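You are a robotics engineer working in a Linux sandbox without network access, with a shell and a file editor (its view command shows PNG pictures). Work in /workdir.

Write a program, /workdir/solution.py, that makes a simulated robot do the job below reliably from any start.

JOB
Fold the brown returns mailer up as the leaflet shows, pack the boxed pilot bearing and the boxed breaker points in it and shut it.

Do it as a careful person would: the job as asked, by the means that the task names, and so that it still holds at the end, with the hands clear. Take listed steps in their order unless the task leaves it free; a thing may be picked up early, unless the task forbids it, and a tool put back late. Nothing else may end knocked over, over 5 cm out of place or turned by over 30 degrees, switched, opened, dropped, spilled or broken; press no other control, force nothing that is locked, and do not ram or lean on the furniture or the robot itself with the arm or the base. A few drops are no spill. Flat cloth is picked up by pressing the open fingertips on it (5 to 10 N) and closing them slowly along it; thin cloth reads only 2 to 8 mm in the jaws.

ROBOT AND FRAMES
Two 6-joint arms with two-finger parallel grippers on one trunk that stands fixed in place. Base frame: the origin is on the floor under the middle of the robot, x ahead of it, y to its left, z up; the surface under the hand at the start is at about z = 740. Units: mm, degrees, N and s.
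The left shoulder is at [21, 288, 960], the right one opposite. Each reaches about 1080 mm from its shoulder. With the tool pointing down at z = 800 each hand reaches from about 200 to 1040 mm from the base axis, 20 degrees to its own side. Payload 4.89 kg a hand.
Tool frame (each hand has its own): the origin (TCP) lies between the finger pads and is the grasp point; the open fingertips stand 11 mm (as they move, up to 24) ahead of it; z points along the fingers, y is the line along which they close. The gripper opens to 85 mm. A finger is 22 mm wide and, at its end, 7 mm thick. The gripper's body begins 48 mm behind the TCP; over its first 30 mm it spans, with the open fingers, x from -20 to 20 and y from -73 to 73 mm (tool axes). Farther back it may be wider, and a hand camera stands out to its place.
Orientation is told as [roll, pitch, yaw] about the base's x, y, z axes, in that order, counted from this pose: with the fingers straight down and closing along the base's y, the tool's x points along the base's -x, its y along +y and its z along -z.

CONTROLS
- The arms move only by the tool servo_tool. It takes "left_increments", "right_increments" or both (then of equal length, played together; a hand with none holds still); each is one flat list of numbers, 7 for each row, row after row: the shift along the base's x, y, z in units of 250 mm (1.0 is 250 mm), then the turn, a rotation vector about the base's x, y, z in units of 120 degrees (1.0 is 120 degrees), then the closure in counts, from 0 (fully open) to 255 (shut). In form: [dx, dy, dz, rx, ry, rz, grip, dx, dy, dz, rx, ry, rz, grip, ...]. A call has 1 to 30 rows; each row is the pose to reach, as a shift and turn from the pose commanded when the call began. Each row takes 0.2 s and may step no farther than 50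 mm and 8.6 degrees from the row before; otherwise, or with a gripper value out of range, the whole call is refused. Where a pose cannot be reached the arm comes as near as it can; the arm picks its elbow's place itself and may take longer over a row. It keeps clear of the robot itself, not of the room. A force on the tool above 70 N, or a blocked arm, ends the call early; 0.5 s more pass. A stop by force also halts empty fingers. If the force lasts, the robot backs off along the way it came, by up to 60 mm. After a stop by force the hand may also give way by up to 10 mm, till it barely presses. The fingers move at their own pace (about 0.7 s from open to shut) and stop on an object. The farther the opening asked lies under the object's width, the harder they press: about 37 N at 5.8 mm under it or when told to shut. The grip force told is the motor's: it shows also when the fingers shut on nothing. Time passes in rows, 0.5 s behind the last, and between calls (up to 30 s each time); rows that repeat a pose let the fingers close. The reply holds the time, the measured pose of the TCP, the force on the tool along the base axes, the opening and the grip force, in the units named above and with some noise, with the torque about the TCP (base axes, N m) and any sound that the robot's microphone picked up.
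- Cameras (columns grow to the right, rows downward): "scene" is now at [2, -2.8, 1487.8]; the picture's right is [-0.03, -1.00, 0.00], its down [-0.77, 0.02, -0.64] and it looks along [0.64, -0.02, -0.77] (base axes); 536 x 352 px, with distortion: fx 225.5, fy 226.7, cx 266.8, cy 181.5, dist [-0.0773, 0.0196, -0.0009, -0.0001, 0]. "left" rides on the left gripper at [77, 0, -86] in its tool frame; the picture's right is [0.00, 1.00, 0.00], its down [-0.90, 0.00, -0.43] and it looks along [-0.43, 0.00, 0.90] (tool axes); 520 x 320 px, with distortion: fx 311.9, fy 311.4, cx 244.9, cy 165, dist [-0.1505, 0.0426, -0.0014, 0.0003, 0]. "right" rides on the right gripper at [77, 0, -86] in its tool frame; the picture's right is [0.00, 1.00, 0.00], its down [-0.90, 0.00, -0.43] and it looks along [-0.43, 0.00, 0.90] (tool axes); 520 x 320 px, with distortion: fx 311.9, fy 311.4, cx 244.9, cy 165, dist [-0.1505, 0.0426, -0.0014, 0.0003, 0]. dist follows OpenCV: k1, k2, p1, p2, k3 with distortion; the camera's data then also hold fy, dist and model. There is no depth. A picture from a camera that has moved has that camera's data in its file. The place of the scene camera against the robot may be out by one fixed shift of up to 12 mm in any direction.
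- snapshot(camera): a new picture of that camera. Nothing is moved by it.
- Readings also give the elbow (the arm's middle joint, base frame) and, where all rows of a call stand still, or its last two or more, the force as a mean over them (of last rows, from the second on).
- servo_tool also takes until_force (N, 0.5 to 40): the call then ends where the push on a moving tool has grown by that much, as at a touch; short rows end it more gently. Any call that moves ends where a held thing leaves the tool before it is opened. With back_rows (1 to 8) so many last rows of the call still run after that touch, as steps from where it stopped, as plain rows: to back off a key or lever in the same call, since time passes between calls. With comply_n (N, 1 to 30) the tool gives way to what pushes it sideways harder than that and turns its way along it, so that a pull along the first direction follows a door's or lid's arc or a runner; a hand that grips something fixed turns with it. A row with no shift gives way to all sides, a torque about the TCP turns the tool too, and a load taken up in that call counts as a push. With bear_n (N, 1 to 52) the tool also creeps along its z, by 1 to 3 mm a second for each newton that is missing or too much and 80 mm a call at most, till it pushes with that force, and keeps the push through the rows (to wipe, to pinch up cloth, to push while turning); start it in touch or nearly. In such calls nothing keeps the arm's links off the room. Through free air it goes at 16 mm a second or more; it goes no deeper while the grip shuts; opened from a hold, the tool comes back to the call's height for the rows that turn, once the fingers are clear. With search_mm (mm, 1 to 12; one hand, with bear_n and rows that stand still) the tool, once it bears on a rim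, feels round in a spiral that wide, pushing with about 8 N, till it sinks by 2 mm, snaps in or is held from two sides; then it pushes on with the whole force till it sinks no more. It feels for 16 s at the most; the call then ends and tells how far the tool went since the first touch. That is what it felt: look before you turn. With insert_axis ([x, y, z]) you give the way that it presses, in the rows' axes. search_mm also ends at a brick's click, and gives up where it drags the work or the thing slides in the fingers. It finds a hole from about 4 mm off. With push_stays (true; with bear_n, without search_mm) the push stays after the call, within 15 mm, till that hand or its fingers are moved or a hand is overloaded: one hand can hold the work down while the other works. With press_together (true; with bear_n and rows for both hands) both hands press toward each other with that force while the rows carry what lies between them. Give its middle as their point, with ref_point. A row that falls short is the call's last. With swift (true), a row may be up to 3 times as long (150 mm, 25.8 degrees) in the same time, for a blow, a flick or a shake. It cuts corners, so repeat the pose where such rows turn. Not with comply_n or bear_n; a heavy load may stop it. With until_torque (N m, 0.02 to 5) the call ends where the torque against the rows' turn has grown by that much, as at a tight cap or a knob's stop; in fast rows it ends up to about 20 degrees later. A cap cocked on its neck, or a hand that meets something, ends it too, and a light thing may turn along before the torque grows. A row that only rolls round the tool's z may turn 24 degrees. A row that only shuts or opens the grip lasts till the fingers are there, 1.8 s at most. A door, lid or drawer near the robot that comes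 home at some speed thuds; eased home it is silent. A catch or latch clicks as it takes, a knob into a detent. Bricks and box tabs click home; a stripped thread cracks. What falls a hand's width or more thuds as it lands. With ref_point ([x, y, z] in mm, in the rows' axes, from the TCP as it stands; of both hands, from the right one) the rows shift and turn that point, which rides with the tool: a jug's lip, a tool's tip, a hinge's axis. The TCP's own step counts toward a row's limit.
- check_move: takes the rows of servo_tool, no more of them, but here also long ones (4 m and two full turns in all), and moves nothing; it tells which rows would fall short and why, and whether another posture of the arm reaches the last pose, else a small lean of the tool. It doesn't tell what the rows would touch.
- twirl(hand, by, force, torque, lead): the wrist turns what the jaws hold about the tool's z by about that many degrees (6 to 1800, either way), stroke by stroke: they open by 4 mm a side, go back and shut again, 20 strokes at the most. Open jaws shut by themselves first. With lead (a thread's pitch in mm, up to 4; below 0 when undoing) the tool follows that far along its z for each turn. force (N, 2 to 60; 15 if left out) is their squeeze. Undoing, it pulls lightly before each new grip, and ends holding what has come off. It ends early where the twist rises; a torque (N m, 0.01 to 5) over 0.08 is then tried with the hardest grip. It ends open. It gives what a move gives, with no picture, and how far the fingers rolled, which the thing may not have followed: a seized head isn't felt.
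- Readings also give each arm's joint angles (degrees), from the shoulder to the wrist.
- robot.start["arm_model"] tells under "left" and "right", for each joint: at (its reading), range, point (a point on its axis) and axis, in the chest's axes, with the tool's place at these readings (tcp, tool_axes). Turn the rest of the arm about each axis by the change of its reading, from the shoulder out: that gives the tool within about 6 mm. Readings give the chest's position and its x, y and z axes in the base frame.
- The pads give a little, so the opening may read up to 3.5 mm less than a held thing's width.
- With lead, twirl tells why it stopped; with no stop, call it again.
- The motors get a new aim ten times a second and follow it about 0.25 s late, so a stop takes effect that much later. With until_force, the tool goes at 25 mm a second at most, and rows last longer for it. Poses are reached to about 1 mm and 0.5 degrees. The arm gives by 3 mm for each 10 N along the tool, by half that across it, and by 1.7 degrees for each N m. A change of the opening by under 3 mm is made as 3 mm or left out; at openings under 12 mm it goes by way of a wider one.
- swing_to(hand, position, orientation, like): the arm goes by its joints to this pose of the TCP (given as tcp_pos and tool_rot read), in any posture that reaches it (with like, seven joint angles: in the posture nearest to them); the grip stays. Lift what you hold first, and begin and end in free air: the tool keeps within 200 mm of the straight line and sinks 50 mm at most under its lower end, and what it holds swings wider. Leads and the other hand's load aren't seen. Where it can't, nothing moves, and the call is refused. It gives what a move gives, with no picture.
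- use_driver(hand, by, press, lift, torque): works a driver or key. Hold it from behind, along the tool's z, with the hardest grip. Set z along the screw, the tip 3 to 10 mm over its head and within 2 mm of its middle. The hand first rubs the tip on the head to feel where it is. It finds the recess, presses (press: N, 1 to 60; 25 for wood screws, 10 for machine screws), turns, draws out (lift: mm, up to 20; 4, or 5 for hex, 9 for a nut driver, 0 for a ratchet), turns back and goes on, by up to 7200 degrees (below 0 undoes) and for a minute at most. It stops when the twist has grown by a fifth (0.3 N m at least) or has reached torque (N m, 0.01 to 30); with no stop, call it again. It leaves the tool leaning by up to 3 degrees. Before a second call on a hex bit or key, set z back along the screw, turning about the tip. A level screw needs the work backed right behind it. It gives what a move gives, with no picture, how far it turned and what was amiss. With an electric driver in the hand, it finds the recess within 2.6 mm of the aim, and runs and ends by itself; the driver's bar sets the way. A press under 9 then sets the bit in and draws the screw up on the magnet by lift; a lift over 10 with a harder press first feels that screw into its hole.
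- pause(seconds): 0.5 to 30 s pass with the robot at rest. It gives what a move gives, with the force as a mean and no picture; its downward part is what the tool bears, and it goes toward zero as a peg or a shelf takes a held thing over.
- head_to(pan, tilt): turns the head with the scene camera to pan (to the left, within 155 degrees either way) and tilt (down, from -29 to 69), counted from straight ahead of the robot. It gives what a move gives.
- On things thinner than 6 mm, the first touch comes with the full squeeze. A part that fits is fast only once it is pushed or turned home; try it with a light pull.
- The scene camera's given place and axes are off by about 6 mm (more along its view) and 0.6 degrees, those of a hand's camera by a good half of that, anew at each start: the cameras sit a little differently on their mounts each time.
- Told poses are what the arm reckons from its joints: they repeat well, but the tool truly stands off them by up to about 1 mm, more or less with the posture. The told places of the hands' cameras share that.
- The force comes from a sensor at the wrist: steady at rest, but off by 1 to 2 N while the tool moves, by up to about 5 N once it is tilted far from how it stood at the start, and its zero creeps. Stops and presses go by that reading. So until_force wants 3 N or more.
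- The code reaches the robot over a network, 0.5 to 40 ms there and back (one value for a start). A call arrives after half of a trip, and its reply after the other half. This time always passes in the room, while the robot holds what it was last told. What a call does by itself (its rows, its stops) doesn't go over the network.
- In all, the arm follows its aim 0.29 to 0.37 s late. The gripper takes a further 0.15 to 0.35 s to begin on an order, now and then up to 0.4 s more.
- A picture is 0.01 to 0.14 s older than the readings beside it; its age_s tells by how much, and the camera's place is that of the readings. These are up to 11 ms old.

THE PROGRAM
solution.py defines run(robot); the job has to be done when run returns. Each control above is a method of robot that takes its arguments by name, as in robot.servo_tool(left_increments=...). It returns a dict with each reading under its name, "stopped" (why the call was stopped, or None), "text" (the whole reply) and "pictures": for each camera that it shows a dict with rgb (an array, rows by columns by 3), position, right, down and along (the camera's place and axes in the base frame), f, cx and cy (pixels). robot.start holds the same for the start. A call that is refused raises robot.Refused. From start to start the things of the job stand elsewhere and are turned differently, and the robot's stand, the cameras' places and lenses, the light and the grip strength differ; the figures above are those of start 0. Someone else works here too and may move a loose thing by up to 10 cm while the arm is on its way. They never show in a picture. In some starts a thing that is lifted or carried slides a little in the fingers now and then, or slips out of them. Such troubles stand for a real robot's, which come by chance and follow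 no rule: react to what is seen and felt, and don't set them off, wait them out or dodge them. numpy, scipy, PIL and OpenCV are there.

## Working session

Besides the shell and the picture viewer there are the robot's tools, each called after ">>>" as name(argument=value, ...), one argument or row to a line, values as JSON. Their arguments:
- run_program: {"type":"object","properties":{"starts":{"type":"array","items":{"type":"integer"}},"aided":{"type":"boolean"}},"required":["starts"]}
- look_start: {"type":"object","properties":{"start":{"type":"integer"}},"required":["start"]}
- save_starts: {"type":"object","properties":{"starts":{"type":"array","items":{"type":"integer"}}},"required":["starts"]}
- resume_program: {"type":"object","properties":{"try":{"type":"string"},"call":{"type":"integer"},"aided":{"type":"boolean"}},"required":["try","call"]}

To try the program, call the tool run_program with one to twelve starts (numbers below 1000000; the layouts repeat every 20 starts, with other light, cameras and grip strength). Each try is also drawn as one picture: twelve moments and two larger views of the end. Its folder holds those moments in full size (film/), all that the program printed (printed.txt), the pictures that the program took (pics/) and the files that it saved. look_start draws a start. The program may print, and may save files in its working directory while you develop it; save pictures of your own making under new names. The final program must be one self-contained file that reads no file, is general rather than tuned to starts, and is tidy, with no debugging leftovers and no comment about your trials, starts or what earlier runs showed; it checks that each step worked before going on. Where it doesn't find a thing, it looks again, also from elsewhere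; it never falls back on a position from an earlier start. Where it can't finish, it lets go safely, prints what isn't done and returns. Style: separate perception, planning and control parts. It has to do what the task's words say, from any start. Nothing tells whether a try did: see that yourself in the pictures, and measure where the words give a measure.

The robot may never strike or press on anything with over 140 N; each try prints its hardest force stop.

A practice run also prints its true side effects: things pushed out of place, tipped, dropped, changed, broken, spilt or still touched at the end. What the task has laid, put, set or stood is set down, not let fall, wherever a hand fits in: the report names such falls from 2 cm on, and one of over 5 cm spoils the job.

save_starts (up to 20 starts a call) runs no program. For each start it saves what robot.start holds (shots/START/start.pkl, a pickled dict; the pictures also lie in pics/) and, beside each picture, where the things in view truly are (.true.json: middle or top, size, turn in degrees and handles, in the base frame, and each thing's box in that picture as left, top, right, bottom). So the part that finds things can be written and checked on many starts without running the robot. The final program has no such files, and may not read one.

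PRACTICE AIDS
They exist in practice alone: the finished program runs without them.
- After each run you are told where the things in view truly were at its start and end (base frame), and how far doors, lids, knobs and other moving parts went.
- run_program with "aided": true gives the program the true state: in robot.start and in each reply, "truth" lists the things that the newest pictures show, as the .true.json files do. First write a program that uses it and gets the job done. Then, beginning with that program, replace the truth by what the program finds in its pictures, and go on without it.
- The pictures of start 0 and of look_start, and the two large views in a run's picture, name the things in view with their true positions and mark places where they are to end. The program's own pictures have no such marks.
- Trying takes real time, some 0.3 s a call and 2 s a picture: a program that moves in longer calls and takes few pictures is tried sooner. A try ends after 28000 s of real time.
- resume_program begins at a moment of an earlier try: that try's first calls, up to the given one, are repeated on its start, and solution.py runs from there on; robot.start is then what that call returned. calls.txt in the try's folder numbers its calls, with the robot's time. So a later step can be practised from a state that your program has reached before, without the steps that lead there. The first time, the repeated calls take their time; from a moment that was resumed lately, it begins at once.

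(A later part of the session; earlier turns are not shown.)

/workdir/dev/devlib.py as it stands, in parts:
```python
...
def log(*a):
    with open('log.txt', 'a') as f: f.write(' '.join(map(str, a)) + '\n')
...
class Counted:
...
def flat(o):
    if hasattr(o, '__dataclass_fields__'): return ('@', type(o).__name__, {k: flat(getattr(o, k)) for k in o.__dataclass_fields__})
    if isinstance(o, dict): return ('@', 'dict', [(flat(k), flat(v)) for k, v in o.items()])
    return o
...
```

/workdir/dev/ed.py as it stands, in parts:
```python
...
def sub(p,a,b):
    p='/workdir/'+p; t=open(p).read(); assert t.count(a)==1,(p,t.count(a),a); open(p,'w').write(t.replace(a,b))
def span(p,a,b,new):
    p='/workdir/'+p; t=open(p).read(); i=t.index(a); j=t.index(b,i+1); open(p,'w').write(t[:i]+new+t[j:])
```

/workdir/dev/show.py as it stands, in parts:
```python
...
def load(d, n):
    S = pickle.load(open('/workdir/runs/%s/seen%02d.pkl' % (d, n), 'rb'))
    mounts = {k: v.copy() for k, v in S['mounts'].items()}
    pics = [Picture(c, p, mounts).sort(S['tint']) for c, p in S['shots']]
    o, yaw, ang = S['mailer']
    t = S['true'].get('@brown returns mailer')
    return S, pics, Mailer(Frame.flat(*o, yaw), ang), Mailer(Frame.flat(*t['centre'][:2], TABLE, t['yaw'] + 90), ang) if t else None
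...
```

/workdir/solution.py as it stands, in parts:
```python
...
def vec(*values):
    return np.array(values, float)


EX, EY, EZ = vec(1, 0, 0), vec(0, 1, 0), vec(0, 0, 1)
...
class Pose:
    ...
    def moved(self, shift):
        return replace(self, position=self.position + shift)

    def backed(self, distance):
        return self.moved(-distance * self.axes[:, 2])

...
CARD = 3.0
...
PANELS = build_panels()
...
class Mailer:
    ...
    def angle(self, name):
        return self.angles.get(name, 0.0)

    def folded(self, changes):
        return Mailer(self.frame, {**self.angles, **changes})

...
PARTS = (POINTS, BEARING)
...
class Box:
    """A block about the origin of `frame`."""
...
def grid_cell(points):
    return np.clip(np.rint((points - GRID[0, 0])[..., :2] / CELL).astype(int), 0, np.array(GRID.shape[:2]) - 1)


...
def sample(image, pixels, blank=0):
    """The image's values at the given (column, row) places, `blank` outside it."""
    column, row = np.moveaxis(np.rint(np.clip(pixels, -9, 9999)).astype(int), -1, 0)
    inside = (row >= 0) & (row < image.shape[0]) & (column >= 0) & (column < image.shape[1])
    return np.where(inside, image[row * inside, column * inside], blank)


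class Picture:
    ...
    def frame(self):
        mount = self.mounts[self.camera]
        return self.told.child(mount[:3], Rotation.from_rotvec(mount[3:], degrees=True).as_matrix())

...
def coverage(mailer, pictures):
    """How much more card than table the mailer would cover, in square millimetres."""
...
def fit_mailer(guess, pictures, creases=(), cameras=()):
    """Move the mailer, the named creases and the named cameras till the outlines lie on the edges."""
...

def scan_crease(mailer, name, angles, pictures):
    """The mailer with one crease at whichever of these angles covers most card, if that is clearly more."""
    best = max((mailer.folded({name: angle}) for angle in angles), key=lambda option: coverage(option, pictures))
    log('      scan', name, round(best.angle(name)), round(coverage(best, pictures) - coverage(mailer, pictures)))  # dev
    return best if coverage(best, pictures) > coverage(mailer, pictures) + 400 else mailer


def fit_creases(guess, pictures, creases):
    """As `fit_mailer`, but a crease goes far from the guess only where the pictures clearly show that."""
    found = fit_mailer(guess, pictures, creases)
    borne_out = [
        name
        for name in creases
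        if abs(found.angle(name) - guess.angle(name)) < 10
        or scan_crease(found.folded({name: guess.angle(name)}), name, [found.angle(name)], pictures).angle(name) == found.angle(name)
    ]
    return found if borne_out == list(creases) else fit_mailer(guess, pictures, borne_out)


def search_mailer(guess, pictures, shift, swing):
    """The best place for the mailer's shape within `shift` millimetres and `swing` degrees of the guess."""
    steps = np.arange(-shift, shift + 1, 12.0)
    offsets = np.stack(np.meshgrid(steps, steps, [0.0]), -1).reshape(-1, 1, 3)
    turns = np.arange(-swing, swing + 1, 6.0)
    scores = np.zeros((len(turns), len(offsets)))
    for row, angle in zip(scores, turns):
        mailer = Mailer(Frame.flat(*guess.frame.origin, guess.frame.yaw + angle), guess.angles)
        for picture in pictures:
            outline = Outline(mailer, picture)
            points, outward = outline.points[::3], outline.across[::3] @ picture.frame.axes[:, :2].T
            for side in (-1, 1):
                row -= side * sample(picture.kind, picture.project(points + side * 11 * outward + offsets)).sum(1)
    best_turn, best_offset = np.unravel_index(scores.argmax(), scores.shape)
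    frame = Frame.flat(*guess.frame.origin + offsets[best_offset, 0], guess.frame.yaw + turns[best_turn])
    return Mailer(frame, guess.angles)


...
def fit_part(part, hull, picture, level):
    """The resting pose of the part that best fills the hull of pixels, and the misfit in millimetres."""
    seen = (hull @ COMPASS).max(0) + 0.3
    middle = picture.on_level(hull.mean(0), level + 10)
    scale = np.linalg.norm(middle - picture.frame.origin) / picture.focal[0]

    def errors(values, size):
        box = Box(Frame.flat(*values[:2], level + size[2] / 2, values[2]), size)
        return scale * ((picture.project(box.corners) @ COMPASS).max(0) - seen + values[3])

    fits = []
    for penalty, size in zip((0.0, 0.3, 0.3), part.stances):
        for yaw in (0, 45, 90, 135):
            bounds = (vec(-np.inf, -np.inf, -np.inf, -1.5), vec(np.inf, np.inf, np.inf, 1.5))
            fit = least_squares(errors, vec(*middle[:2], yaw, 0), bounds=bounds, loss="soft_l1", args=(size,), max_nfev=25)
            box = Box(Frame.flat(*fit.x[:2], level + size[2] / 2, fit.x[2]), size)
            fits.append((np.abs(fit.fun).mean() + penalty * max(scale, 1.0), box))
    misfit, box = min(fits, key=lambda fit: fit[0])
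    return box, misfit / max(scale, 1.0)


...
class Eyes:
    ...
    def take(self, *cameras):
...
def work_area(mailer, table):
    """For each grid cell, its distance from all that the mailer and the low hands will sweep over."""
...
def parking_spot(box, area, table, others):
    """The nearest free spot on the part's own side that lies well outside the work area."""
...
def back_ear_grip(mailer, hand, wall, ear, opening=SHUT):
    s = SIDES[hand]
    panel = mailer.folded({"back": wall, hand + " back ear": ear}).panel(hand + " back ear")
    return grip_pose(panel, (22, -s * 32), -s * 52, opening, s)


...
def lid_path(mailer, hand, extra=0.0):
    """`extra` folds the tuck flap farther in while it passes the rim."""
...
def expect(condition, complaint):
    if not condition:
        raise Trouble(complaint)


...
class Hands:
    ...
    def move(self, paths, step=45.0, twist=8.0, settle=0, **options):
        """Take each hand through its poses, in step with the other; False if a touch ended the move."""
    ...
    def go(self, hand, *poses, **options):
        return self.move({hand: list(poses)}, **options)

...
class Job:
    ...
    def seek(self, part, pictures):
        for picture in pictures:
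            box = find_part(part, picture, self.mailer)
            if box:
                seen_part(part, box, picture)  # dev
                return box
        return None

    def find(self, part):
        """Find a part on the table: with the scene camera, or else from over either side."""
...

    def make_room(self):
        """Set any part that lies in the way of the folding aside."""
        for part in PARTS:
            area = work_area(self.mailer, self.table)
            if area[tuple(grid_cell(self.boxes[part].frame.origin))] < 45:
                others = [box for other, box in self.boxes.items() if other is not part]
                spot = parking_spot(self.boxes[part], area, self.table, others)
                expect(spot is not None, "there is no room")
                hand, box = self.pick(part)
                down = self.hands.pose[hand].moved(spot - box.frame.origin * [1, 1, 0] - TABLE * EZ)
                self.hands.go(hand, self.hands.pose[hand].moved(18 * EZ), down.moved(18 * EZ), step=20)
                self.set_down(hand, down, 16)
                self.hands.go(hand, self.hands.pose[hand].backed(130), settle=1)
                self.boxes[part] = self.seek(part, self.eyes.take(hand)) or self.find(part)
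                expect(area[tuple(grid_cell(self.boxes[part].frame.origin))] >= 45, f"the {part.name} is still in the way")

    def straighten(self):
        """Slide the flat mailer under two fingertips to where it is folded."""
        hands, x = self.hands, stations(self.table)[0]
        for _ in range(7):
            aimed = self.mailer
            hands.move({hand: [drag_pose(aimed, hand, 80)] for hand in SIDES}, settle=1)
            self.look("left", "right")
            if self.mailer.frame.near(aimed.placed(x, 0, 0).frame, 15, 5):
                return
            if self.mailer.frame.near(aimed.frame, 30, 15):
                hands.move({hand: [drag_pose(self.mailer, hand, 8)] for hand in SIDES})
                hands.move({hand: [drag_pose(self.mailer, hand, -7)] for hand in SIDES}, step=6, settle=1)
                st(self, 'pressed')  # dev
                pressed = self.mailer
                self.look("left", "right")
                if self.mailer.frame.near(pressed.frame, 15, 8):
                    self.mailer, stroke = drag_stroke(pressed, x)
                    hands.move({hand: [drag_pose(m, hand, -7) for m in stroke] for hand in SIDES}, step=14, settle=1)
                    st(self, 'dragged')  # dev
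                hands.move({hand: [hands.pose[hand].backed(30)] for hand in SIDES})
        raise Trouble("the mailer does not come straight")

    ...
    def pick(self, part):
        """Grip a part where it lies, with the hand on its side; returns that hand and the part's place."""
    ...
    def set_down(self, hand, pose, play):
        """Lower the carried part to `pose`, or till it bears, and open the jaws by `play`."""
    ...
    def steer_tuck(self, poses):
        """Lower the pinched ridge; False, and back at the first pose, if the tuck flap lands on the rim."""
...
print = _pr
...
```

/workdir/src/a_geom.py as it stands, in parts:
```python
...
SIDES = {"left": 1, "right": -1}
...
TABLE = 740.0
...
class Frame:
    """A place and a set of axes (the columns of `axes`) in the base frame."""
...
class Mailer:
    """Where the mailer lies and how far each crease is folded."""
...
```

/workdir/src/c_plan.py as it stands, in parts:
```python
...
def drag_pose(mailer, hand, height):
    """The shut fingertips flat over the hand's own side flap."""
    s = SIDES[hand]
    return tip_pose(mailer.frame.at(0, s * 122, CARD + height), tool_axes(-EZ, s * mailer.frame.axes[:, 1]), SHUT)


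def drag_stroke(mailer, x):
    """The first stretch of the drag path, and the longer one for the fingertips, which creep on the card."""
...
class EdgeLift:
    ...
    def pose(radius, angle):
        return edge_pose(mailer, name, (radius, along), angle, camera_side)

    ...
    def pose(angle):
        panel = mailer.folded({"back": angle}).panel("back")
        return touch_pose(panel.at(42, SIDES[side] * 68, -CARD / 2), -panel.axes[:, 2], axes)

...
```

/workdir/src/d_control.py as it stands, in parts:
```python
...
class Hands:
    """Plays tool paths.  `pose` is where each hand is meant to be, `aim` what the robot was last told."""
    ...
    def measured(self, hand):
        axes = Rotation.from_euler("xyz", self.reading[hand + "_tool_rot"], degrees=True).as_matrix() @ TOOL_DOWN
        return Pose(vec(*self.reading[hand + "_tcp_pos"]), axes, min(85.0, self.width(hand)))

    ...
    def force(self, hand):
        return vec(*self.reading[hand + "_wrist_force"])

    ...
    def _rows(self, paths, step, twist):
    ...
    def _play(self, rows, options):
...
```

```bash
cd /workdir; grep -c lag runs/058*/log.txt; grep -h lag runs/058_start108/log.txt | head -30; sed -n 1,60p runs/058_start108/log.txt | cut -c1-600
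```

```text
runs/058_start103/log.txt:0
runs/058_start108/log.txt:1
runs/058_start111/log.txt:1
runs/058_start112/log.txt:4
runs/058_start113/log.txt:1
runs/058_start114/log.txt:1
  lag right t128 2.7 mm 0.8 deg
== 0 find the mailer and the parts (call 0)
      share 0.96 [(213, 10)]
      share 0.83 [(64, 52), (43, 14), (140, 27), (244, 5)]
  seen1 t0 616 -163 y-30.2 err -0.1 +1.2 +0.8
      mounts {'scene': [1.3, 7.2, 6.6, 0.2, -0.1, -0.7], 'left': [-2.0, -5.9, -0.1, -0.3, 0.4, -0.3], 'right': [1.2, 2.6, -1.4, -0.4, 0.1, -0.5]}
  yellow by scene 640 -421 y62  err +2.3 +3.8 -1
  blue by scene 678 231 y101  err -2.9 +2.0 -3
      table 425.0 895.0 (560, 540, 570)
== 1 make room (call 8)
  blue by left 680 229 y104  err -1.4 +0.2 +0
  blue by left 696 182 y21  err -3.8 +0.7 +1
  blue by left 698 182 y110  err -1.7 +0.6 -0
  blue by left 698 181 y110  err -2.0 +0.3 -0
  blue by left 697 180 y110  err -3.0 -0.6 +0
  picked    t24 L[0,0,0] w51.9 R[0,0,0] w85.1 | 616 -164 741 y-31 t0
  down      t28 L[0,0,0] w51.9 R[0,0,0] w85.1 | 616 -164 741 y-31 t0
  blue by left 681 305 y110  err -1.2 +0.1 -0
== 2 raise the front wall (call 26)
      share 0.88 [(180, 12), (77, 28), (86, 7)]
  seen2 t0 616 -161 y-30.1 err +0.3 +2.6 +0.9
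  pressed   t40 L[-2,2,11] w0.0 R[-3,0,17] w0.0 | 616 -164 741 y-31 t0
      share 0.84 [(144, 25), (68, 0), (41, 23)]
  seen3 t0 618 -158 y-30.3 err +2.5 +6.5 +0.7
  !! time_s: 41.0
left_tcp_pos: [676.0, -51.4, 766.9]
left_tool_rot: [0.4, 0.1, -120.4]
left_wrist_force: [0.2, -0.2, -0.2]
left_torque: [0.02, 0.04, 0.0]
left_grip_width: 0.0
left_grip_force: 15.5
left_joint angles: [27.5, 51.9, 0.0, 71.2, 123.5, 90.1, -92.9]
left_elbow: [353.0, 259.1, 1221.9]
right_tcp_pos: [553.7, -262.2, 767.0]
right_tool_rot: [-0.3, -0.1, 59.8]
right_wrist_force: [-0.5, -0.1, 1.9]
right_torque: [-0.1, 0.07, -0.01]
right_grip_width: 0.0
right_grip_force: 9.8
right_joint angles: [2.8, 26.6, 0.0, 121.1, 148.0, 90.1, -57.0]
right_elbow: [249.9, -404.1, 1340.0]
left joints allow a turn about the tool's z of: [80.0, -260.0]
right joints allow a turn about the tool's z of: [230.0, -110.0]
chest position: [-0.1, 0.2, 960.1]
chest axes: [[1.0, 0.0002, 0.0002], [-0.0002, 1.0, -0.0001], [-0.0002, 0.0001, 1.0]]
head pan, tilt: [-11.0, 48.7]
stops so far: 1, the hardest at 70 N
stopp
PRINT Could not raise the front wall: a move was cut short (stopped in row 3 (right hand): the force on the tool passed its limit at 70 N (the readings are from after the stop); the commanded pose is now the measured one)
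  TROUBLE a move was cut short (stopped in row 3 (right hand): the force on the tool passed its limit at 70 N (the readings are from after the stop); the commanded pose is now the measured one) t41 L[0,0,0] w0.0 R[0,0,2] w0.0 | 615 -157 741 y-30 t0
      share 0.96 [(194, 10), (210, 9), (205, 6)]
  seen4 t0 615 -155 y-29.7 err +1.2 +1.1 +0.3
      share 0.88 [(182, 13), (78, 27), (86, 7)]
  seen5 t0 614 -154 y-29.9 err +0.5 +1.7 +0.1
  pressed   t58 L[-4,2,13] w0.0 R[-4,-1,17] w0.0 | 614 -156 741 y-30 t0
      share 0.84 [(146, 23), (68, 0), (41, 25)]
  seen6 t0 616 -151 y-29.9 err +2.3 +5.4 +0.1
  dragged   t61 L[2,-6,12] w0.0 R[1,-6,17] w0.0 | 589 -75 741 y-30 t0
      share 0.87 [(187, 18), (79, 26), (85, 8)]
  seen7 t0 589 -71 y-29.3 err +0.8 +2.7 +0.7
  pressed   t66 L[-3,2,14] w0.0 R[-4,-1,17] w0.0 | 588 -74 741 y-30 t0
```

```bash
cd /workdir; ls runs/058_start108 | head -50; sed -n 30,42p runs/058_start108/calls.txt | cut -c1-400; cat dev/build.py
```

```text
calls.txt
film
film.png
log.txt
pics
printed.txt
seen01.pkl
seen02.pkl
seen03.pkl
seen04.pkl
seen05.pkl
seen06.pkl
seen07.pkl
seen08.pkl
seen09.pkl
seen10.pkl
seen11.pkl
seen12.pkl
seen13.pkl
seen14.pkl
seen15.pkl
seen16.pkl
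seen17.pkl
seen18.pkl
seen19.pkl
seen20.pkl
seen21.pkl
seen22.pkl
seen23.pkl
seen24.pkl
seen25.pkl
seen26.pkl
seen27.pkl
solution.py
state00.pkl
state01.pkl
state02.pkl
state03.pkl
state04.pkl
state05.pkl
state06.pkl
state07.pkl
state08.pkl
state09.pkl
state10.pkl
state11.pkl
state12.pkl
30 37.0 s snapshot
31 38.2 s servo_tool
32 39.7 s servo_tool
33 39.7 s snapshot
34 39.8 s snapshot
35 39.8 s snapshot
36 41.0 s servo_tool
37 43.0 s servo_tool
38 44.9 s servo_tool
39 46.8 s servo_tool
40 49.0 s servo_tool
41 50.9 s servo_tool
42 52.5 s servo_tool
import sys, glob, re, base64, pickle
# usage: build.py final | build.py dev [stop=K] [resume=RUN:K] [extra.py]
mode = sys.argv[1]; out = []
for f in sorted(glob.glob('/workdir/src/*.py')):
    t = ''.join(l for l in open(f) if not re.match(r'from [a-z]_\w+ import', l))
    if mode == 'final': t = ''.join(l for l in t.splitlines(True) if not l.rstrip().endswith('# dev'))
    out.append(t.strip('\n') + '\n')
if mode != 'final':
    out.append(open('/workdir/dev/devlib.py').read())
    for a in sys.argv[2:]:
        if a.startswith('stop='): out.append('STOP = %s\n' % a[5:])
        elif a.startswith('resume='):
            r, k = a[7:].split(':'); d = glob.glob('/workdir/runs/%s' % (r if '_' in r else r + '_*'))[0]; b = open('%s/state%02d.pkl' % (d, int(k)), 'rb').read()
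            out.append('RESUME = %r\nEyes.__init__ = lambda s, r, h: vars(s).update(robot=r, hands=h, mounts={})\n' % base64.b64encode(b)); print(d, 'call', pickle.loads(b)['calls'])
        else: out.append(open(a).read())
open('/workdir/solution.py', 'w').write('\n\n'.join(out))
compile(open('/workdir/solution.py').read(), 'solution.py', 'exec')
```

```bash
cd /workdir; cat > dev/gen_drag.py <<'EOF'
import pickle, sys
s = pickle.load(open('/workdir/runs/058_start108/seen02.pkl','rb'))
o, yaw, ang = s['mailer']
open('/workdir/dev/x_drag.py','w').write('''
def run(robot):
    robot = Counted(robot)
    H = Hands(robot)
    pressed = Mailer(Frame.flat(%r, %r, TABLE, %r))
    H.pose = {h: drag_pose(pressed, h, -7) for h in SIDES}; H.aim = dict(H.pose)
    for h in SIDES: log(h, H.pose[h].position.round(1), H.measured(h).position, H.force(h))
    _, stroke = drag_stroke(pressed, 560)
    paths = {h: [drag_pose(m, h, -7) for m in stroke] for h in SIDES}
    rows = H._rows(paths, 14, 8.0); rows += rows[-1:]
    for r in rows: log([r[h].position.round(1).tolist() for h in SIDES])
    log(H._play(rows, %s))
    log(H.reading['text'])
''' % (float(o[0]), float(o[1]), float(yaw), sys.argv[1]))
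EOF
python3 dev/gen_drag.py '{}'; python3 dev/build.py dev dev/x_drag.py
```

```text
(no output)
```

>>> resume_program(
  try="058_start108",
  call=35,
  aided=true,
)

```text
start 108: the program ran to its end; ended at 42 s after 1 calls; force stops 0; side effects: return box right side is still touched; return box left side is still touched; picture: runs/059_start108/film.png
truly, at the start (base frame, mm): brown returns mailer middle [616.0, -164.0, 741.0], turned -121.0 degrees; boxed pilot bearing middle [681.0, 229.0, 749.0], turned 14.0 degrees; brown returns mailer inside top [619.0, -166.0, 743.0], turned -121.0 degrees; boxed breaker points middle [638.0, -425.0, 749.0], turned 63.0 degrees; brown returns mailer right inner wall middle [520.0, -326.0, 741.0], turned to -0.0 degrees (shut 90.0, open 0.0); brown returns mailer right wall top middle [537.0, -297.0, 741.0], turned to -0.0 degrees (shut 90.0, open 0.0); brown returns mailer right back ear middle [631.0, -298.0, 741.0], turned to 0.0 degrees (shut 90.0, open 0.0); brown returns mailer right outer wall middle [555.0, -267.0, 741.0], turned to -0.0 degrees (shut 90.0, open 0.0); brown returns mailer left front ear middle [600.0, -29.0, 741.0], turned to -0.0 degrees (shut 90.0, open 0.0); brown returns mailer left inner wall middle [712.0, -1.0, 741.0], turned to -0.0 degrees (shut 90.0, open 0.0); brown returns mailer left wall top middle [695.0, -30.0, 741.0], turned to -0.0 degrees (shut 90.0, open 0.0); brown returns mailer right lid wing middle [706.0, -333.0, 741.0], turned to 0.0 degrees (shut 90.0, open 0.0); brown returns mailer left outer wall middle [677.0, -60.0, 741.0], turned to -0.0 degrees (shut 90.0, open 0.0); brown returns mailer right front ear middle [491.0, -215.0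, 741.0], turned to -0.0 degrees (shut 90.0, open 0.0); brown returns mailer back wall middle [687.0, -206.0, 741.0], turned to -0.0 degrees (shut 90.0, open 0.0); brown returns mailer front wall middle [545.0, -121.0, 741.0], turned to 0.0 degrees (shut 90.0, open 0.0)
truly, at the end (base frame, mm): brown returns mailer middle [593.0, -80.0, 741.0], turned -121.0 degrees; boxed pilot bearing middle [682.0, 305.0, 749.0], turned 20.0 degrees; brown returns mailer inside top [596.0, -82.0, 743.0], turned -121.0 degrees; brown returns mailer right outer wall middle [531.0, -183.0, 741.0], turned to -0.0 degrees (shut 90.0, open 0.0); brown returns mailer left outer wall middle [654.0, 23.0, 741.0], turned to -0.1 degrees (shut 90.0, open 0.0); brown returns mailer left wall top middle [672.0, 52.0, 741.0], turned to 0.8 degrees (shut 90.0, open 0.0); brown returns mailer right wall top middle [513.0, -213.0, 742.0], turned to 1.2 degrees (shut 90.0, open 0.0); brown returns mailer left inner wall middle [690.0, 82.0, 742.0], turned to 0.0 degrees (shut 90.0, open 0.0); brown returns mailer left front ear middle [578.0, 54.0, 742.0], turned to 0.2 degrees (shut 90.0, open 0.0); brown returns mailer right front ear middle [468.0, -131.0, 742.0], turned to 0.2 degrees (shut 90.0, open 0.0); brown returns mailer right inner wall middle [496.0, -242.0, 742.0], turned to 0.1 degrees (shut 90.0, open 0.0); brown returns mailer right back ear middle [607.0, -215.0, 742.0], turned to 0.2 degrees (shut 90.0, open 0.0); brown returns mailer left back ear middle [718.0, -30.0, 742.0], turned to 0.3 degrees (shut 90.0, open 0.0); brown returns mailer front wall middle [522.0, -38.0, 742.0], turned to 0.2 degrees (shut 90.0, open 0.0); brown returns mailer back wall middle [664.0,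 -123.0, 742.0], turned to -0.0 degrees (shut 90.0, open 0.0); brown returns mailer right lid wing middle [682.0, -251.0, 742.0], turned to 0.1 degrees (shut 90.0, open 0.0)
truly, parts that move: brown returns mailer right inner wall turns from 90 (shut) to 0 (open) degrees: -0 at the start, -0 to 0.1 on the way, 0.1 at the end; brown returns mailer right wall top turns from 90 (shut) to 0 (open) degrees: -0 at the start, -0 to 1.2 on the way, 1.2 at the end; brown returns mailer right back ear turns from 90 (shut) to 0 (open) degrees: 0 at the start, 0 to 0.2 on the way, 0.2 at the end; brown returns mailer right outer wall turns from 90 (shut) to 0 (open) degrees: -0 at the start, -0 to -0 on the way, -0 at the end; brown returns mailer left front ear turns from 90 (shut) to 0 (open) degrees: -0 at the start, -0 to 0.2 on the way, 0.2 at the end; brown returns mailer left inner wall turns from 90 (shut) to 0 (open) degrees: -0 at the start, -0 to -0 on the way, 0 at the end; brown returns mailer left wall top turns from 90 (shut) to 0 (open) degrees: -0 at the start, -0 to 0.8 on the way, 0.8 at the end; brown returns mailer right lid wing turns from 90 (shut) to 0 (open) degrees: 0 at the start, 0 to 0.1 on the way, 0.1 at the end
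```

```bash
cd /workdir; cat runs/059*/log.txt | cut -c1-300; grep -h -A1 -B3 "!! time" runs/056_start104/log.txt | head; grep -h "pressed\|dragged" runs/05[68]*/log.txt | cut -c1-60 | head -70
```

```text
left [677.6 -55.9 760.1] [676.9 -56.3 766.3] [-2.4  1.8 11.6]
right [ 555.1 -266.9  760.1] [ 554.8 -266.7  766.5] [-3.1 -0.3 17.3]
[[673.1, -43.0, 760.1], [550.6, -254.0, 760.1]]
[[668.6, -30.1, 760.1], [546.1, -241.1, 760.1]]
[[664.1, -17.2, 760.1], [541.6, -228.2, 760.1]]
[[659.6, -4.3, 760.1], [537.1, -215.3, 760.1]]
[[655.1, 8.6, 760.1], [532.6, -202.4, 760.1]]
[[650.6, 21.5, 760.1], [528.1, -189.6, 760.1]]
[[646.6, 30.6, 760.1], [526.1, -181.5, 760.1]]
[[642.5, 39.8, 760.1], [524.1, -173.5, 760.1]]
[[638.5, 49.0, 760.1], [522.1, -165.5, 760.1]]
[[638.5, 49.0, 760.1], [522.1, -165.5, 760.1]]
None
time_s: 42.5
left_tcp_pos: [639.9, 47.0, 766.3]
left_tool_rot: [0.7, -0.1, -118.5]
left_wrist_force: [0.7, -4.8, 10.2]
left_torque: [-0.02, -0.04, -0.03]
left_grip_width: 0.0
left_grip_force: 10.2
left_joint angles: [21.4, 42.4, 0.0, 90.6, 133.6, 89.7, -97.0]
left_elbow: [324.0, 309.2, 1274.0]
right_tcp_pos: [524.1, -167.0, 766.6]
right_tool_rot: [-0.5, -0.1, 61.4]
right_wrist_force: [2.4, -5.9, 16.6]
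right_torque: [-0.13, -0.05, -0.03]
right_grip_width: 0.0
right_grip_force: 10.3
right_joint angles: [14.0, 27.6, 0.0, 119.4, 147.4, 90.3, -47.4]
right_elbow: [249.0, -365.0, 1336.9]
left joints allow a turn about the tool's z of: [70.0, -270.0]
right joints allow a turn about the tool's z of: [220.0, -120.0]
chest position: [-0.3, 0.0, 959.8]
chest axes: [[1.0, 0.0, 0.0004], [0.0, 1.0, 0.0002], [-0.0004, -0.0002, 1.0]]
head pan, tilt: [-11.0, 48.7]
  pressed   t52 L[-4,2,16] w0.0 R[-3,-2,17] w0.0 | 512 -37 7
  dragged   t56 L[-6,-4,16] w0.0 R[-6,-5,17] w0.0 | 559 -7 7
  pressed   t54 L[-2,2,15] w0.0 R[-4,-2,17] w0.0 | 509 32 74
  pressed   t74 L[-3,2,17] w0.0 R[-4,-3,17] w0.0 | 512 30 74
  dragged   t78 L[-6,4,16] w0.0 R[-7,3,16] w0.0 | 556 4 741 
  pressed   t35 L[-4,2,13] w0.0 R[-4,-2,15] w0.0 | 611 -100 
  dragged   t40 L[6,1,12] w0.0 R[-7,-1,16] w0.0 | 625 0 741 
  pressed   t52 L[-3,2,18] w0.0 R[-3,-2,12] w0.0 | 539 37 74
  dragged   t55 L[-3,7,16] w0.0 R[-3,5,13] w0.0 | 562 3 741 
  pressed   t34 L[-3,1,15] w0.0 R[-3,-1,12] w0.0 | 607 46 74
  dragged   t38 L[-7,0,15] w0.0 R[5,0,11] w0.0 | 608 2 741 y
  pressed   t38 L[-4,1,16] w0.0 R[-3,-2,13] w0.0 | 626 154 7
  dragged   t41 L[0,6,16] w0.0 R[2,6,13] w0.0 | 617 54 741 y
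  pressed   t46 L[-3,1,15] w0.0 R[-3,-1,13] w0.0 | 616 53 74
  dragged   t50 L[-8,1,15] w0.0 R[6,-1,13] w0.0 | 608 1 741 
  pressed   t40 L[-2,2,11] w0.0 R[-3,0,17] w0.0 | 616 -164 7
  pressed   t58 L[-4,2,13] w0.0 R[-4,-1,17] w0.0 | 614 -156 
  dragged   t61 L[2,-6,12] w0.0 R[1,-6,17] w0.0 | 589 -75 74
  pressed   t66 L[-3,2,14] w0.0 R[-4,-1,17] w0.0 | 588 -74 7
  dragged   t71 L[7,1,14] w0.0 R[-8,-1,17] w0.0 | 571 0 741 
  pressed   t55 L[-3,1,14] w0.0 R[-3,-2,12] w0.0 | 680 132 7
  dragged   t59 L[0,6,14] w0.0 R[4,4,12] w0.0 | 642 47 741 y
  pressed   t64 L[-3,2,15] w0.0 R[-3,-2,14] w0.0 | 642 47 74
  dragged   t68 L[-8,1,16] w0.0 R[6,0,13] w0.0 | 621 -1 741 
  pressed   t73 L[-3,2,14] w0.0 R[-4,-2,16] w0.0 | 621 -2 74
  dragged   t76 L[-7,0,16] w0.0 R[6,0,13] w0.0 | 614 -1 741 
  pressed   t30 L[-4,2,15] w0.0 R[-3,-1,12] w0.0 | 690 -28 7
  dragged   t35 L[-10,0,18] w0.0 R[6,1,13] w0.0 | 614 -8 741
  pressed   t50 L[-3,2,14] w0.0 R[-4,-1,16] w0.0 | 524 -52 7
  dragged   t54 L[-5,-5,14] w0.0 R[-3,-6,15] w0.0 | 560 -5 7
  pressed   t54 L[-3,2,17] w0.0 R[-4,-3,18] w0.0 | 492 24 74
  dragged   t58 L[-7,3,17] w0.0 R[-8,1,16] w0.0 | 552 3 741 
```

```bash
cd /workdir; for r in runs/058*; do echo $r; tail -n 8 $r/log.txt | cut -c1-200; done; grep -h lag runs/058*/log.txt
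```

```text
runs/058_start103
  home      t454 L[2,0,3] w60.5 R[-1,-6,35] w0.0 lid=77 tuck=100 | 572 0 741 y0 t0
  home      t455 L[1,0,2] w60.5 R[-2,-6,35] w0.0 lid=86 tuck=94 | 572 0 741 y0 t0
  home      t456 L[-1,0,2] w60.0 R[-2,-6,35] w0.0 lid=91 tuck=89 | 572 0 741 y0 t0
  home      t457 L[0,1,7] w60.7 R[-1,-6,35] w0.0 | 572 0 741 y0 t0
      share 0.98 [(233, 11), (103, 0), (99, 0)]
      scan lid 85 -68
  seen24 t0 571 -0 y-0.0 err +0.3 -1.3 -0.0
PRINT The mailer is folded, packed and shut.
runs/058_start108
  home      t467 L[2,0,2] w61.2 R[-3,-7,40] w0.0 lid=77 tuck=100 | 572 7 741 y2 t0
  home      t468 L[0,0,2] w61.2 R[-2,-6,40] w0.0 lid=85 tuck=94 | 572 7 741 y2 t0
  home      t470 L[-1,1,2] w60.5 R[-2,-6,40] w0.0 Lwing=89 lid=91 tuck=88 | 572 7 741 y2 t0
  home      t470 L[0,1,6] w61.6 R[-2,-6,39] w0.0 | 572 7 741 y2 t0
      share 0.97 [(269, 14), (91, 0), (115, 0)]
      scan lid 85 -213
  seen27 t0 570 10 y2.6 err -2.2 +3.1 +0.6
PRINT The mailer is folded, packed and shut.
runs/058_start111
  home      t478 L[2,1,2] w60.7 R[-2,-6,35] w0.0 lid=76 tuck=101 | 575 1 741 y-1 t0
  home      t479 L[1,0,3] w60.7 R[-2,-6,35] w0.0 lid=85 tuck=94 | 575 1 741 y-1 t0
  home      t480 L[1,0,2] w60.7 R[-2,-6,35] w0.0 lid=91 tuck=89 | 575 1 741 y-1 t0
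  home      t481 L[0,1,7] w61.2 R[-2,-6,35] w0.0 | 575 1 741 y-1 t0
      share 0.99 [(281, 4), (103, 0), (117, 2)]
      scan lid 85 -142
  seen26 t0 574 3 y-1.3 err +0.2 -0.3 -0.3
PRINT The mailer is folded, packed and shut.
runs/058_start112
  home      t428 L[0,-1,2] w60.5 R[-2,-8,34] w0.0 lid=77 tuck=100 | 574 1 741 y0 t0
  home      t429 L[-1,1,3] w60.5 R[-2,-8,34] w0.0 lid=86 tuck=93 | 574 1 741 y0 t0
  home      t430 L[-1,1,4] w60.5 R[-2,-7,34] w0.0 Ltop=92 lid=92 tuck=88 | 574 1 741 y0 t0
  home      t431 L[0,1,9] w61.5 R[-2,-7,34] w0.0 | 574 1 741 y0 t0
      share 0.97 [(239, 13), (125, 0), (122, 0)]
      scan lid 85 -113
  seen22 t0 574 1 y-0.9 err +0.8 -1.0 +0.1
PRINT The mailer is folded, packed and shut.
runs/058_start113
  home      t461 L[1,0,2] w60.5 R[-1,-4,35] w0.0 lid=77 tuck=101 | 572 6 741 y1 t0
  home      t463 L[0,-1,3] w60.5 R[0,-4,35] w0.0 lid=86 tuck=94 | 572 6 741 y1 t0
  home      t464 L[1,0,2] w60.5 R[-1,-4,34] w0.0 lid=91 tuck=89 | 572 6 741 y1 t0
  home      t465 L[0,1,8] w60.8 R[0,-4,34] w0.0 | 572 6 741 y1 t0
      share 0.97 [(284, 11), (99, 0), (122, 2)]
      scan lid 85 -158
  seen22 t0 570 9 y1.2 err -0.8 +1.1 +1.2
PRINT The mailer is folded, packed and shut.
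runs/058_start114
  home      t448 L[0,0,3] w60.5 R[-1,-6,35] w0.0 lid=77 tuck=100 | 571 2 741 y1 t0
  home      t449 L[-1,-1,3] w60.5 R[0,-5,34] w0.0 lid=86 tuck=93 | 571 2 741 y1 t0
  home      t450 L[0,-1,3] w60.5 R[0,-5,34] w0.0 lid=92 tuck=88 | 571 2 741 y1 t0
  home      t451 L[0,1,7] w61.2 R[0,-5,34] w0.0 | 571 2 741 y1 t0
      share 0.95 [(255, 27), (138, 0), (125, 0)]
      scan lid 85 -158
  seen22 t0 571 3 y1.1 err +0.8 -0.2 +0.1
PRINT The mailer is folded, packed and shut.
  lag right t128 2.7 mm 0.8 deg
  lag right t136 3.0 mm 0.4 deg
  lag left t116 2.9 mm 0.7 deg
  lag right t128 2.6 mm 0.5 deg
  lag right t172 3.2 mm 0.4 deg
  lag right t176 4.1 mm 0.4 deg
  lag right t83 2.5 mm 0.5 deg
  lag right t113 2.7 mm 0.6 deg
```

View /workdir/runs/058_start112/film.png

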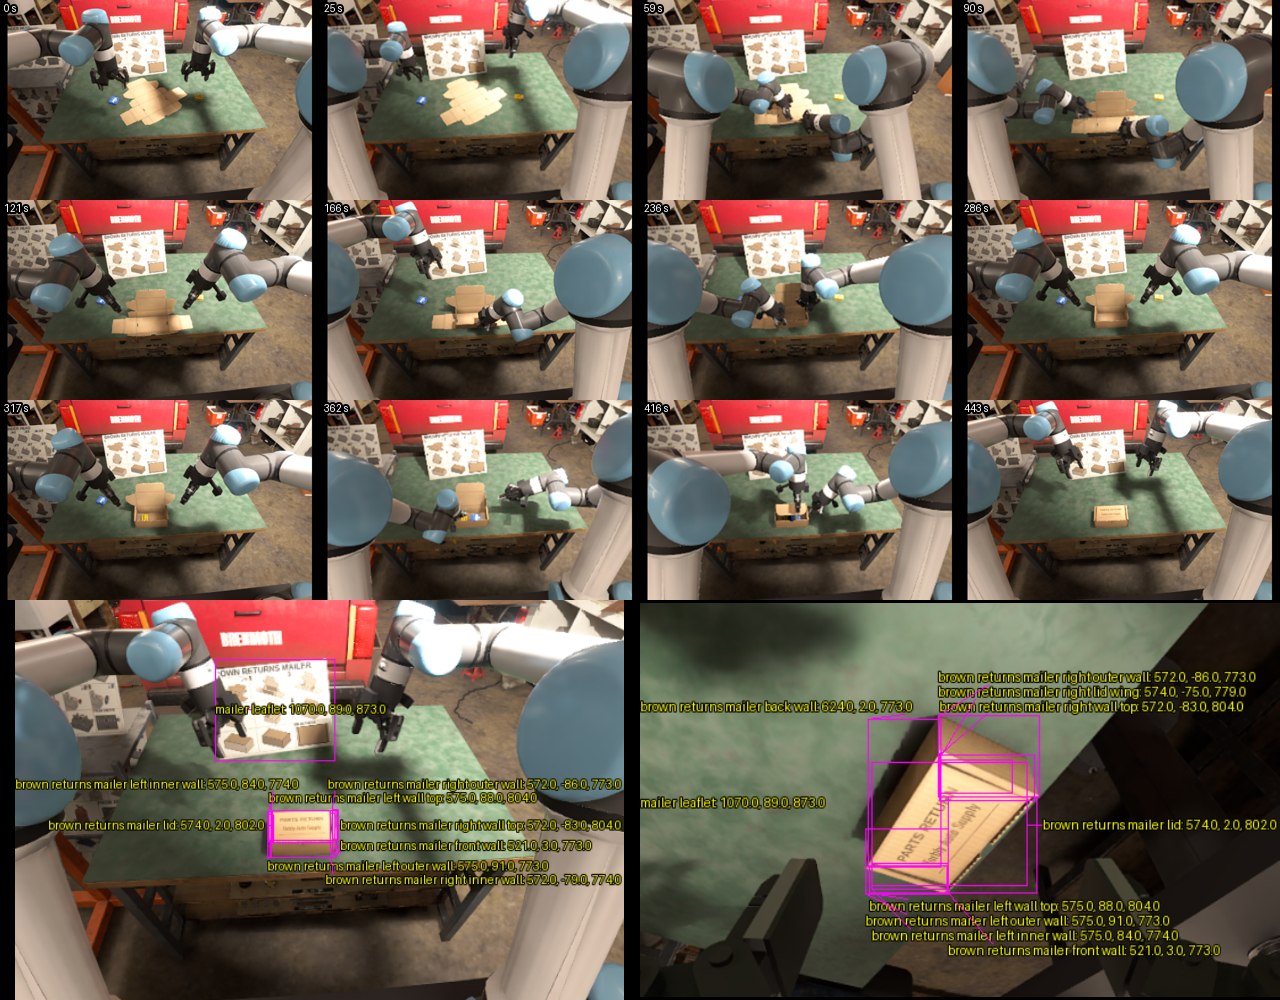

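```bash
cd /workdir; python3 - <<'EOF'
import sys; sys.path.insert(0,'dev')
from ed import *
sub(J, """                hands.move({hand: [drag_pose(self.mailer, hand, -7)] for hand in SIDES}, step=6, settle=1)""", """                hands.move({hand: [drag_pose(self.mailer, hand, -5)] for hand in SIDES}, step=6, settle=1)""")
sub(J, """                    hands.move({hand: [drag_pose(m, hand, -7) for m in stroke] for hand in SIDES}, step=14, settle=1)""", """                    paths = {hand: [drag_pose(mailer, hand, -5) for mailer in stroke] for hand in SIDES}
                    hands.move(paths, step=14, settle=1, until_force=22.0)""")
EOF
python3 dev/build.py final; python3 -m pyflakes solution.py 2>&1 | head; python3 -m black --version; awk 'length>120{print FILENAME":"FNR": "length}' solution.py | wc -l; awk 'length>120{print FNR": "$0}' solution.py; wc -l solution.py; cat dev/ed.py
```

```text
python3.13: No module named pyflakes
11
193: SLABS = {name: np.vstack([np.insert(p.outline, 2, z * CARD, axis=1) for z in (-0.5, 0.5)]) for name, p in PANELS.items()}
469:         wrong = (sample(self.picture.kind, self.pixels - reach) < 0) | (sample(self.picture.kind, self.pixels + reach) > 0)
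492:     values = np.concatenate([np.zeros(len(spread) - 6 * len(cameras)), *[mounts[camera] for camera in cameras]]) / spread
527:         or scan_crease(found.folded({name: guess.angle(name)}), name, [found.angle(name)], pictures).angle(name) == found.angle(name)
582:             fit = least_squares(errors, vec(*middle[:2], yaw, 0), bounds=bounds, loss="soft_l1", args=(size,), max_nfev=25)
712:     shapes += [Box(Frame.flat(x, 0, TABLE, 0), size).corners for x, size in ((work, (90, 740, 1)), (work + 50, (400, 480, 1)))]
815:     return back_ear_grip(mailer, hand, wall, -np.interp(wall, (135, 143.5, 148.5, 155, 160, 170), (0, 13, 24, 34, 41, 56)))
1369:                 expect(area[tuple(grid_cell(self.boxes[part].frame.origin))] >= 45, f"the {part.name} is still in the way")
1471:         closing = [back_ear_grip(mailer, "left", 0, angle, opening) for angle, opening in ((52, 40), (56, 26), (60, 10))]
1645:         hands.move({"right": [pin.backed(110), pin.backed(60), pin.moved(15 * EZ)], "left": [grip.backed(110), grip.backed(60)]})
1658:         expect(any(self.steer_tuck(lid_path(mailer, "left", extra).steer) for extra in (0, 8, 14)), "the tuck flap is stuck")
1672 solution.py
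B,C,D,J,A='src/b_see.py','src/c_plan.py','src/d_control.py','src/e_job.py','src/a_geom.py'
def sub(p,a,b):
    p='/workdir/'+p; t=open(p).read(); assert t.count(a)==1,(p,t.count(a),a); open(p,'w').write(t.replace(a,b))
def span(p,a,b,new):
    p='/workdir/'+p; t=open(p).read(); i=t.index(a); j=t.index(b,i+1); open(p,'w').write(t[:i]+new+t[j:])
python3.13: No module named black
```

```bash
cd /workdir; python3 - <<'EOF'
import sys; sys.path.insert(0,'dev')
from ed import *
sub(A, """SLABS = {name: np.vstack([np.insert(p.outline, 2, z * CARD, axis=1) for z in (-0.5, 0.5)]) for name, p in PANELS.items()}""",
"""SLABS = {
    name: np.vstack([np.insert(panel.outline, 2, face * CARD / 2, axis=1) for face in (-1, 1)])
    for name, panel in PANELS.items()
}""")
sub(B, """        wrong = (sample(self.picture.kind, self.pixels - reach) < 0) | (sample(self.picture.kind, self.pixels + reach) > 0)
""", """        within, beyond = (sample(self.picture.kind, self.pixels + side * reach) for side in (-1, 1))
        wrong = (within < 0) | (beyond > 0)
""")
sub(B, """    values = np.concatenate([np.zeros(len(spread) - 6 * len(cameras)), *[mounts[camera] for camera in cameras]]) / spread
""", """    values = np.concatenate([np.zeros(len(spread) - 6 * len(cameras)), *[mounts[c] for c in cameras]]) / spread
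""")
span(B, "def fit_creases(", "def search_mailer(", '''def fit_creases(guess, pictures, creases):
    """As `fit_mailer`, but a crease goes far from the guess only where the pictures clearly show that."""
    found = fit_mailer(guess, pictures, creases)

    def borne_out(name):
        near = abs(found.angle(name) - guess.angle(name)) < 10
        return near or clearly_better(found, found.folded({name: guess.angle(name)}), pictures)

    kept = [name for name in creases if borne_out(name)]
    return found if len(kept) == len(creases) else fit_mailer(guess, pictures, kept)


''')
sub(B, """def scan_crease(mailer, name, angles, pictures):""", """def clearly_better(mailer, rival, pictures):
    return coverage(mailer, pictures) > coverage(rival, pictures) + 400


def scan_crease(mailer, name, angles, pictures):""")
sub(B, """    return best if coverage(best, pictures) > coverage(mailer, pictures) + 400 else mailer""", """    return best if clearly_better(best, mailer, pictures) else mailer""")
sub(B, """    fits = []
    for penalty, size in zip((0.0, 0.3, 0.3), part.stances):
        for yaw in (0, 45, 90, 135):
            bounds = (vec(-np.inf, -np.inf, -np.inf, -1.5), vec(np.inf, np.inf, np.inf, 1.5))
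            fit = least_squares(errors, vec(*middle[:2], yaw, 0), bounds=bounds, loss="soft_l1", args=(size,), max_nfev=25)
""", """    fits, limit = [], vec(np.inf, np.inf, np.inf, 1.5)
    for penalty, size in zip((0.0, 0.3, 0.3), part.stances):
        for yaw in (0, 45, 90, 135):
            start = vec(*middle[:2], yaw, 0)
            fit = least_squares(errors, start, bounds=(-limit, limit), loss="soft_l1", args=(size,), max_nfev=25)
""")
sub(C, """    shapes += [Box(Frame.flat(x, 0, TABLE, 0), size).corners for x, size in ((work, (90, 740, 1)), (work + 50, (400, 480, 1)))]
""", """    for x, size in ((work, (90, 740, 1)), (work + 50, (400, 480, 1))):
        shapes.append(Box(Frame.flat(x, 0, TABLE, 0), size).corners)
""")
sub(C, """    return back_ear_grip(mailer, hand, wall, -np.interp(wall, (135, 143.5, 148.5, 155, 160, 170), (0, 13, 24, 34, 41, 56)))
""", """    bend = np.interp(wall, (135, 143.5, 148.5, 155, 160, 170), (0, 13, 24, 34, 41, 56))
    return back_ear_grip(mailer, hand, wall, -bend)
""")
span(J, "    def make_room(", "    def straighten(", '''    def make_room(self):
        """Set any part that lies in the way of the folding aside."""
        hands, area = self.hands, work_area(self.mailer, self.table)

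        def in_the_way(part):
            return area[tuple(grid_cell(self.boxes[part].frame.origin))] < 45

        for part in filter(in_the_way, PARTS):
            others = [box for other, box in self.boxes.items() if other is not part]
            spot = parking_spot(self.boxes[part], area, self.table, others)
            expect(spot is not None, "there is no room")
            hand, box = self.pick(part)
            down = hands.pose[hand].moved((spot - box.frame.origin) * [1, 1, 0])
            hands.go(hand, hands.pose[hand].moved(18 * EZ), down.moved(18 * EZ), step=20)
            self.set_down(hand, down, 16)
            hands.go(hand, hands.pose[hand].backed(130), settle=1)
            self.boxes[part] = self.seek(part, self.eyes.take(hand)) or self.find(part)
            expect(not in_the_way(part), f"the {part.name} is still in the way")

''')
sub(J, """        closing = [back_ear_grip(mailer, "left", 0, angle, opening) for angle, opening in ((52, 40), (56, 26), (60, 10))]
""", """        closing = [back_ear_grip(mailer, "left", 0, *values) for values in ((52, 40), (56, 26), (60, 10))]
""")
sub(J, """        hands.move({"right": [pin.backed(110), pin.backed(60), pin.moved(15 * EZ)], "left": [grip.backed(110), grip.backed(60)]})
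""", """        hands.move({"right": [pin.backed(110)], "left": [grip.backed(110)]})
        hands.move({"right": [pin.backed(60), pin.moved(15 * EZ)], "left": [grip.backed(60)]})
""")
sub(J, """        expect(any(self.steer_tuck(lid_path(mailer, "left", extra).steer) for extra in (0, 8, 14)), "the tuck flap is stuck")
""", """        courses = (lid_path(mailer, "left", extra).steer for extra in (0, 8, 14))
        expect(any(map(self.steer_tuck, courses)), "the tuck flap is stuck")
""")
EOF
python3 dev/build.py final; awk 'length>120{print FNR": "$0}' solution.py
cat > dev/unused.py <<'EOF'
import ast, re, collections
src = open('/workdir/solution.py').read(); tree = ast.parse(src)
names = collections.Counter(re.findall(r'[A-Za-z_]\w*', src))
for n in ast.walk(tree):
    if isinstance(n, (ast.FunctionDef, ast.ClassDef)) and names[n.name] < 2: print('def', n.name)
    if isinstance(n, ast.Name) and isinstance(n.ctx, ast.Store) and names[n.id] < 2: print('name', n.id)
    if isinstance(n, ast.alias) and names[(n.asname or n.name)] < 2: print('import', n.name)
    if isinstance(n, ast.FunctionDef):
        loads = {m.id for m in ast.walk(n) if isinstance(m, ast.Name) and isinstance(m.ctx, ast.Load)}
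        for m in ast.walk(n):
            if isinstance(m, ast.Name) and isinstance(m.ctx, ast.Store) and m.id not in loads and m.id != '_': print('local', n.name, m.id)
        for a in n.args.args:
            if a.arg not in loads and a.arg != 'self': print('arg', n.name, a.arg)
EOF
python3 dev/unused.py; grep -n "dev\|log(\|st(self" solution.py
```

```text
local search_mailer row
local search_mailer row
309:        logs = np.log(self.smooth + 4.0)
1613:        rest = part_rest(self.mailer, side, width)
1618:        rest = part_rest(self.mailer, side, width)
```

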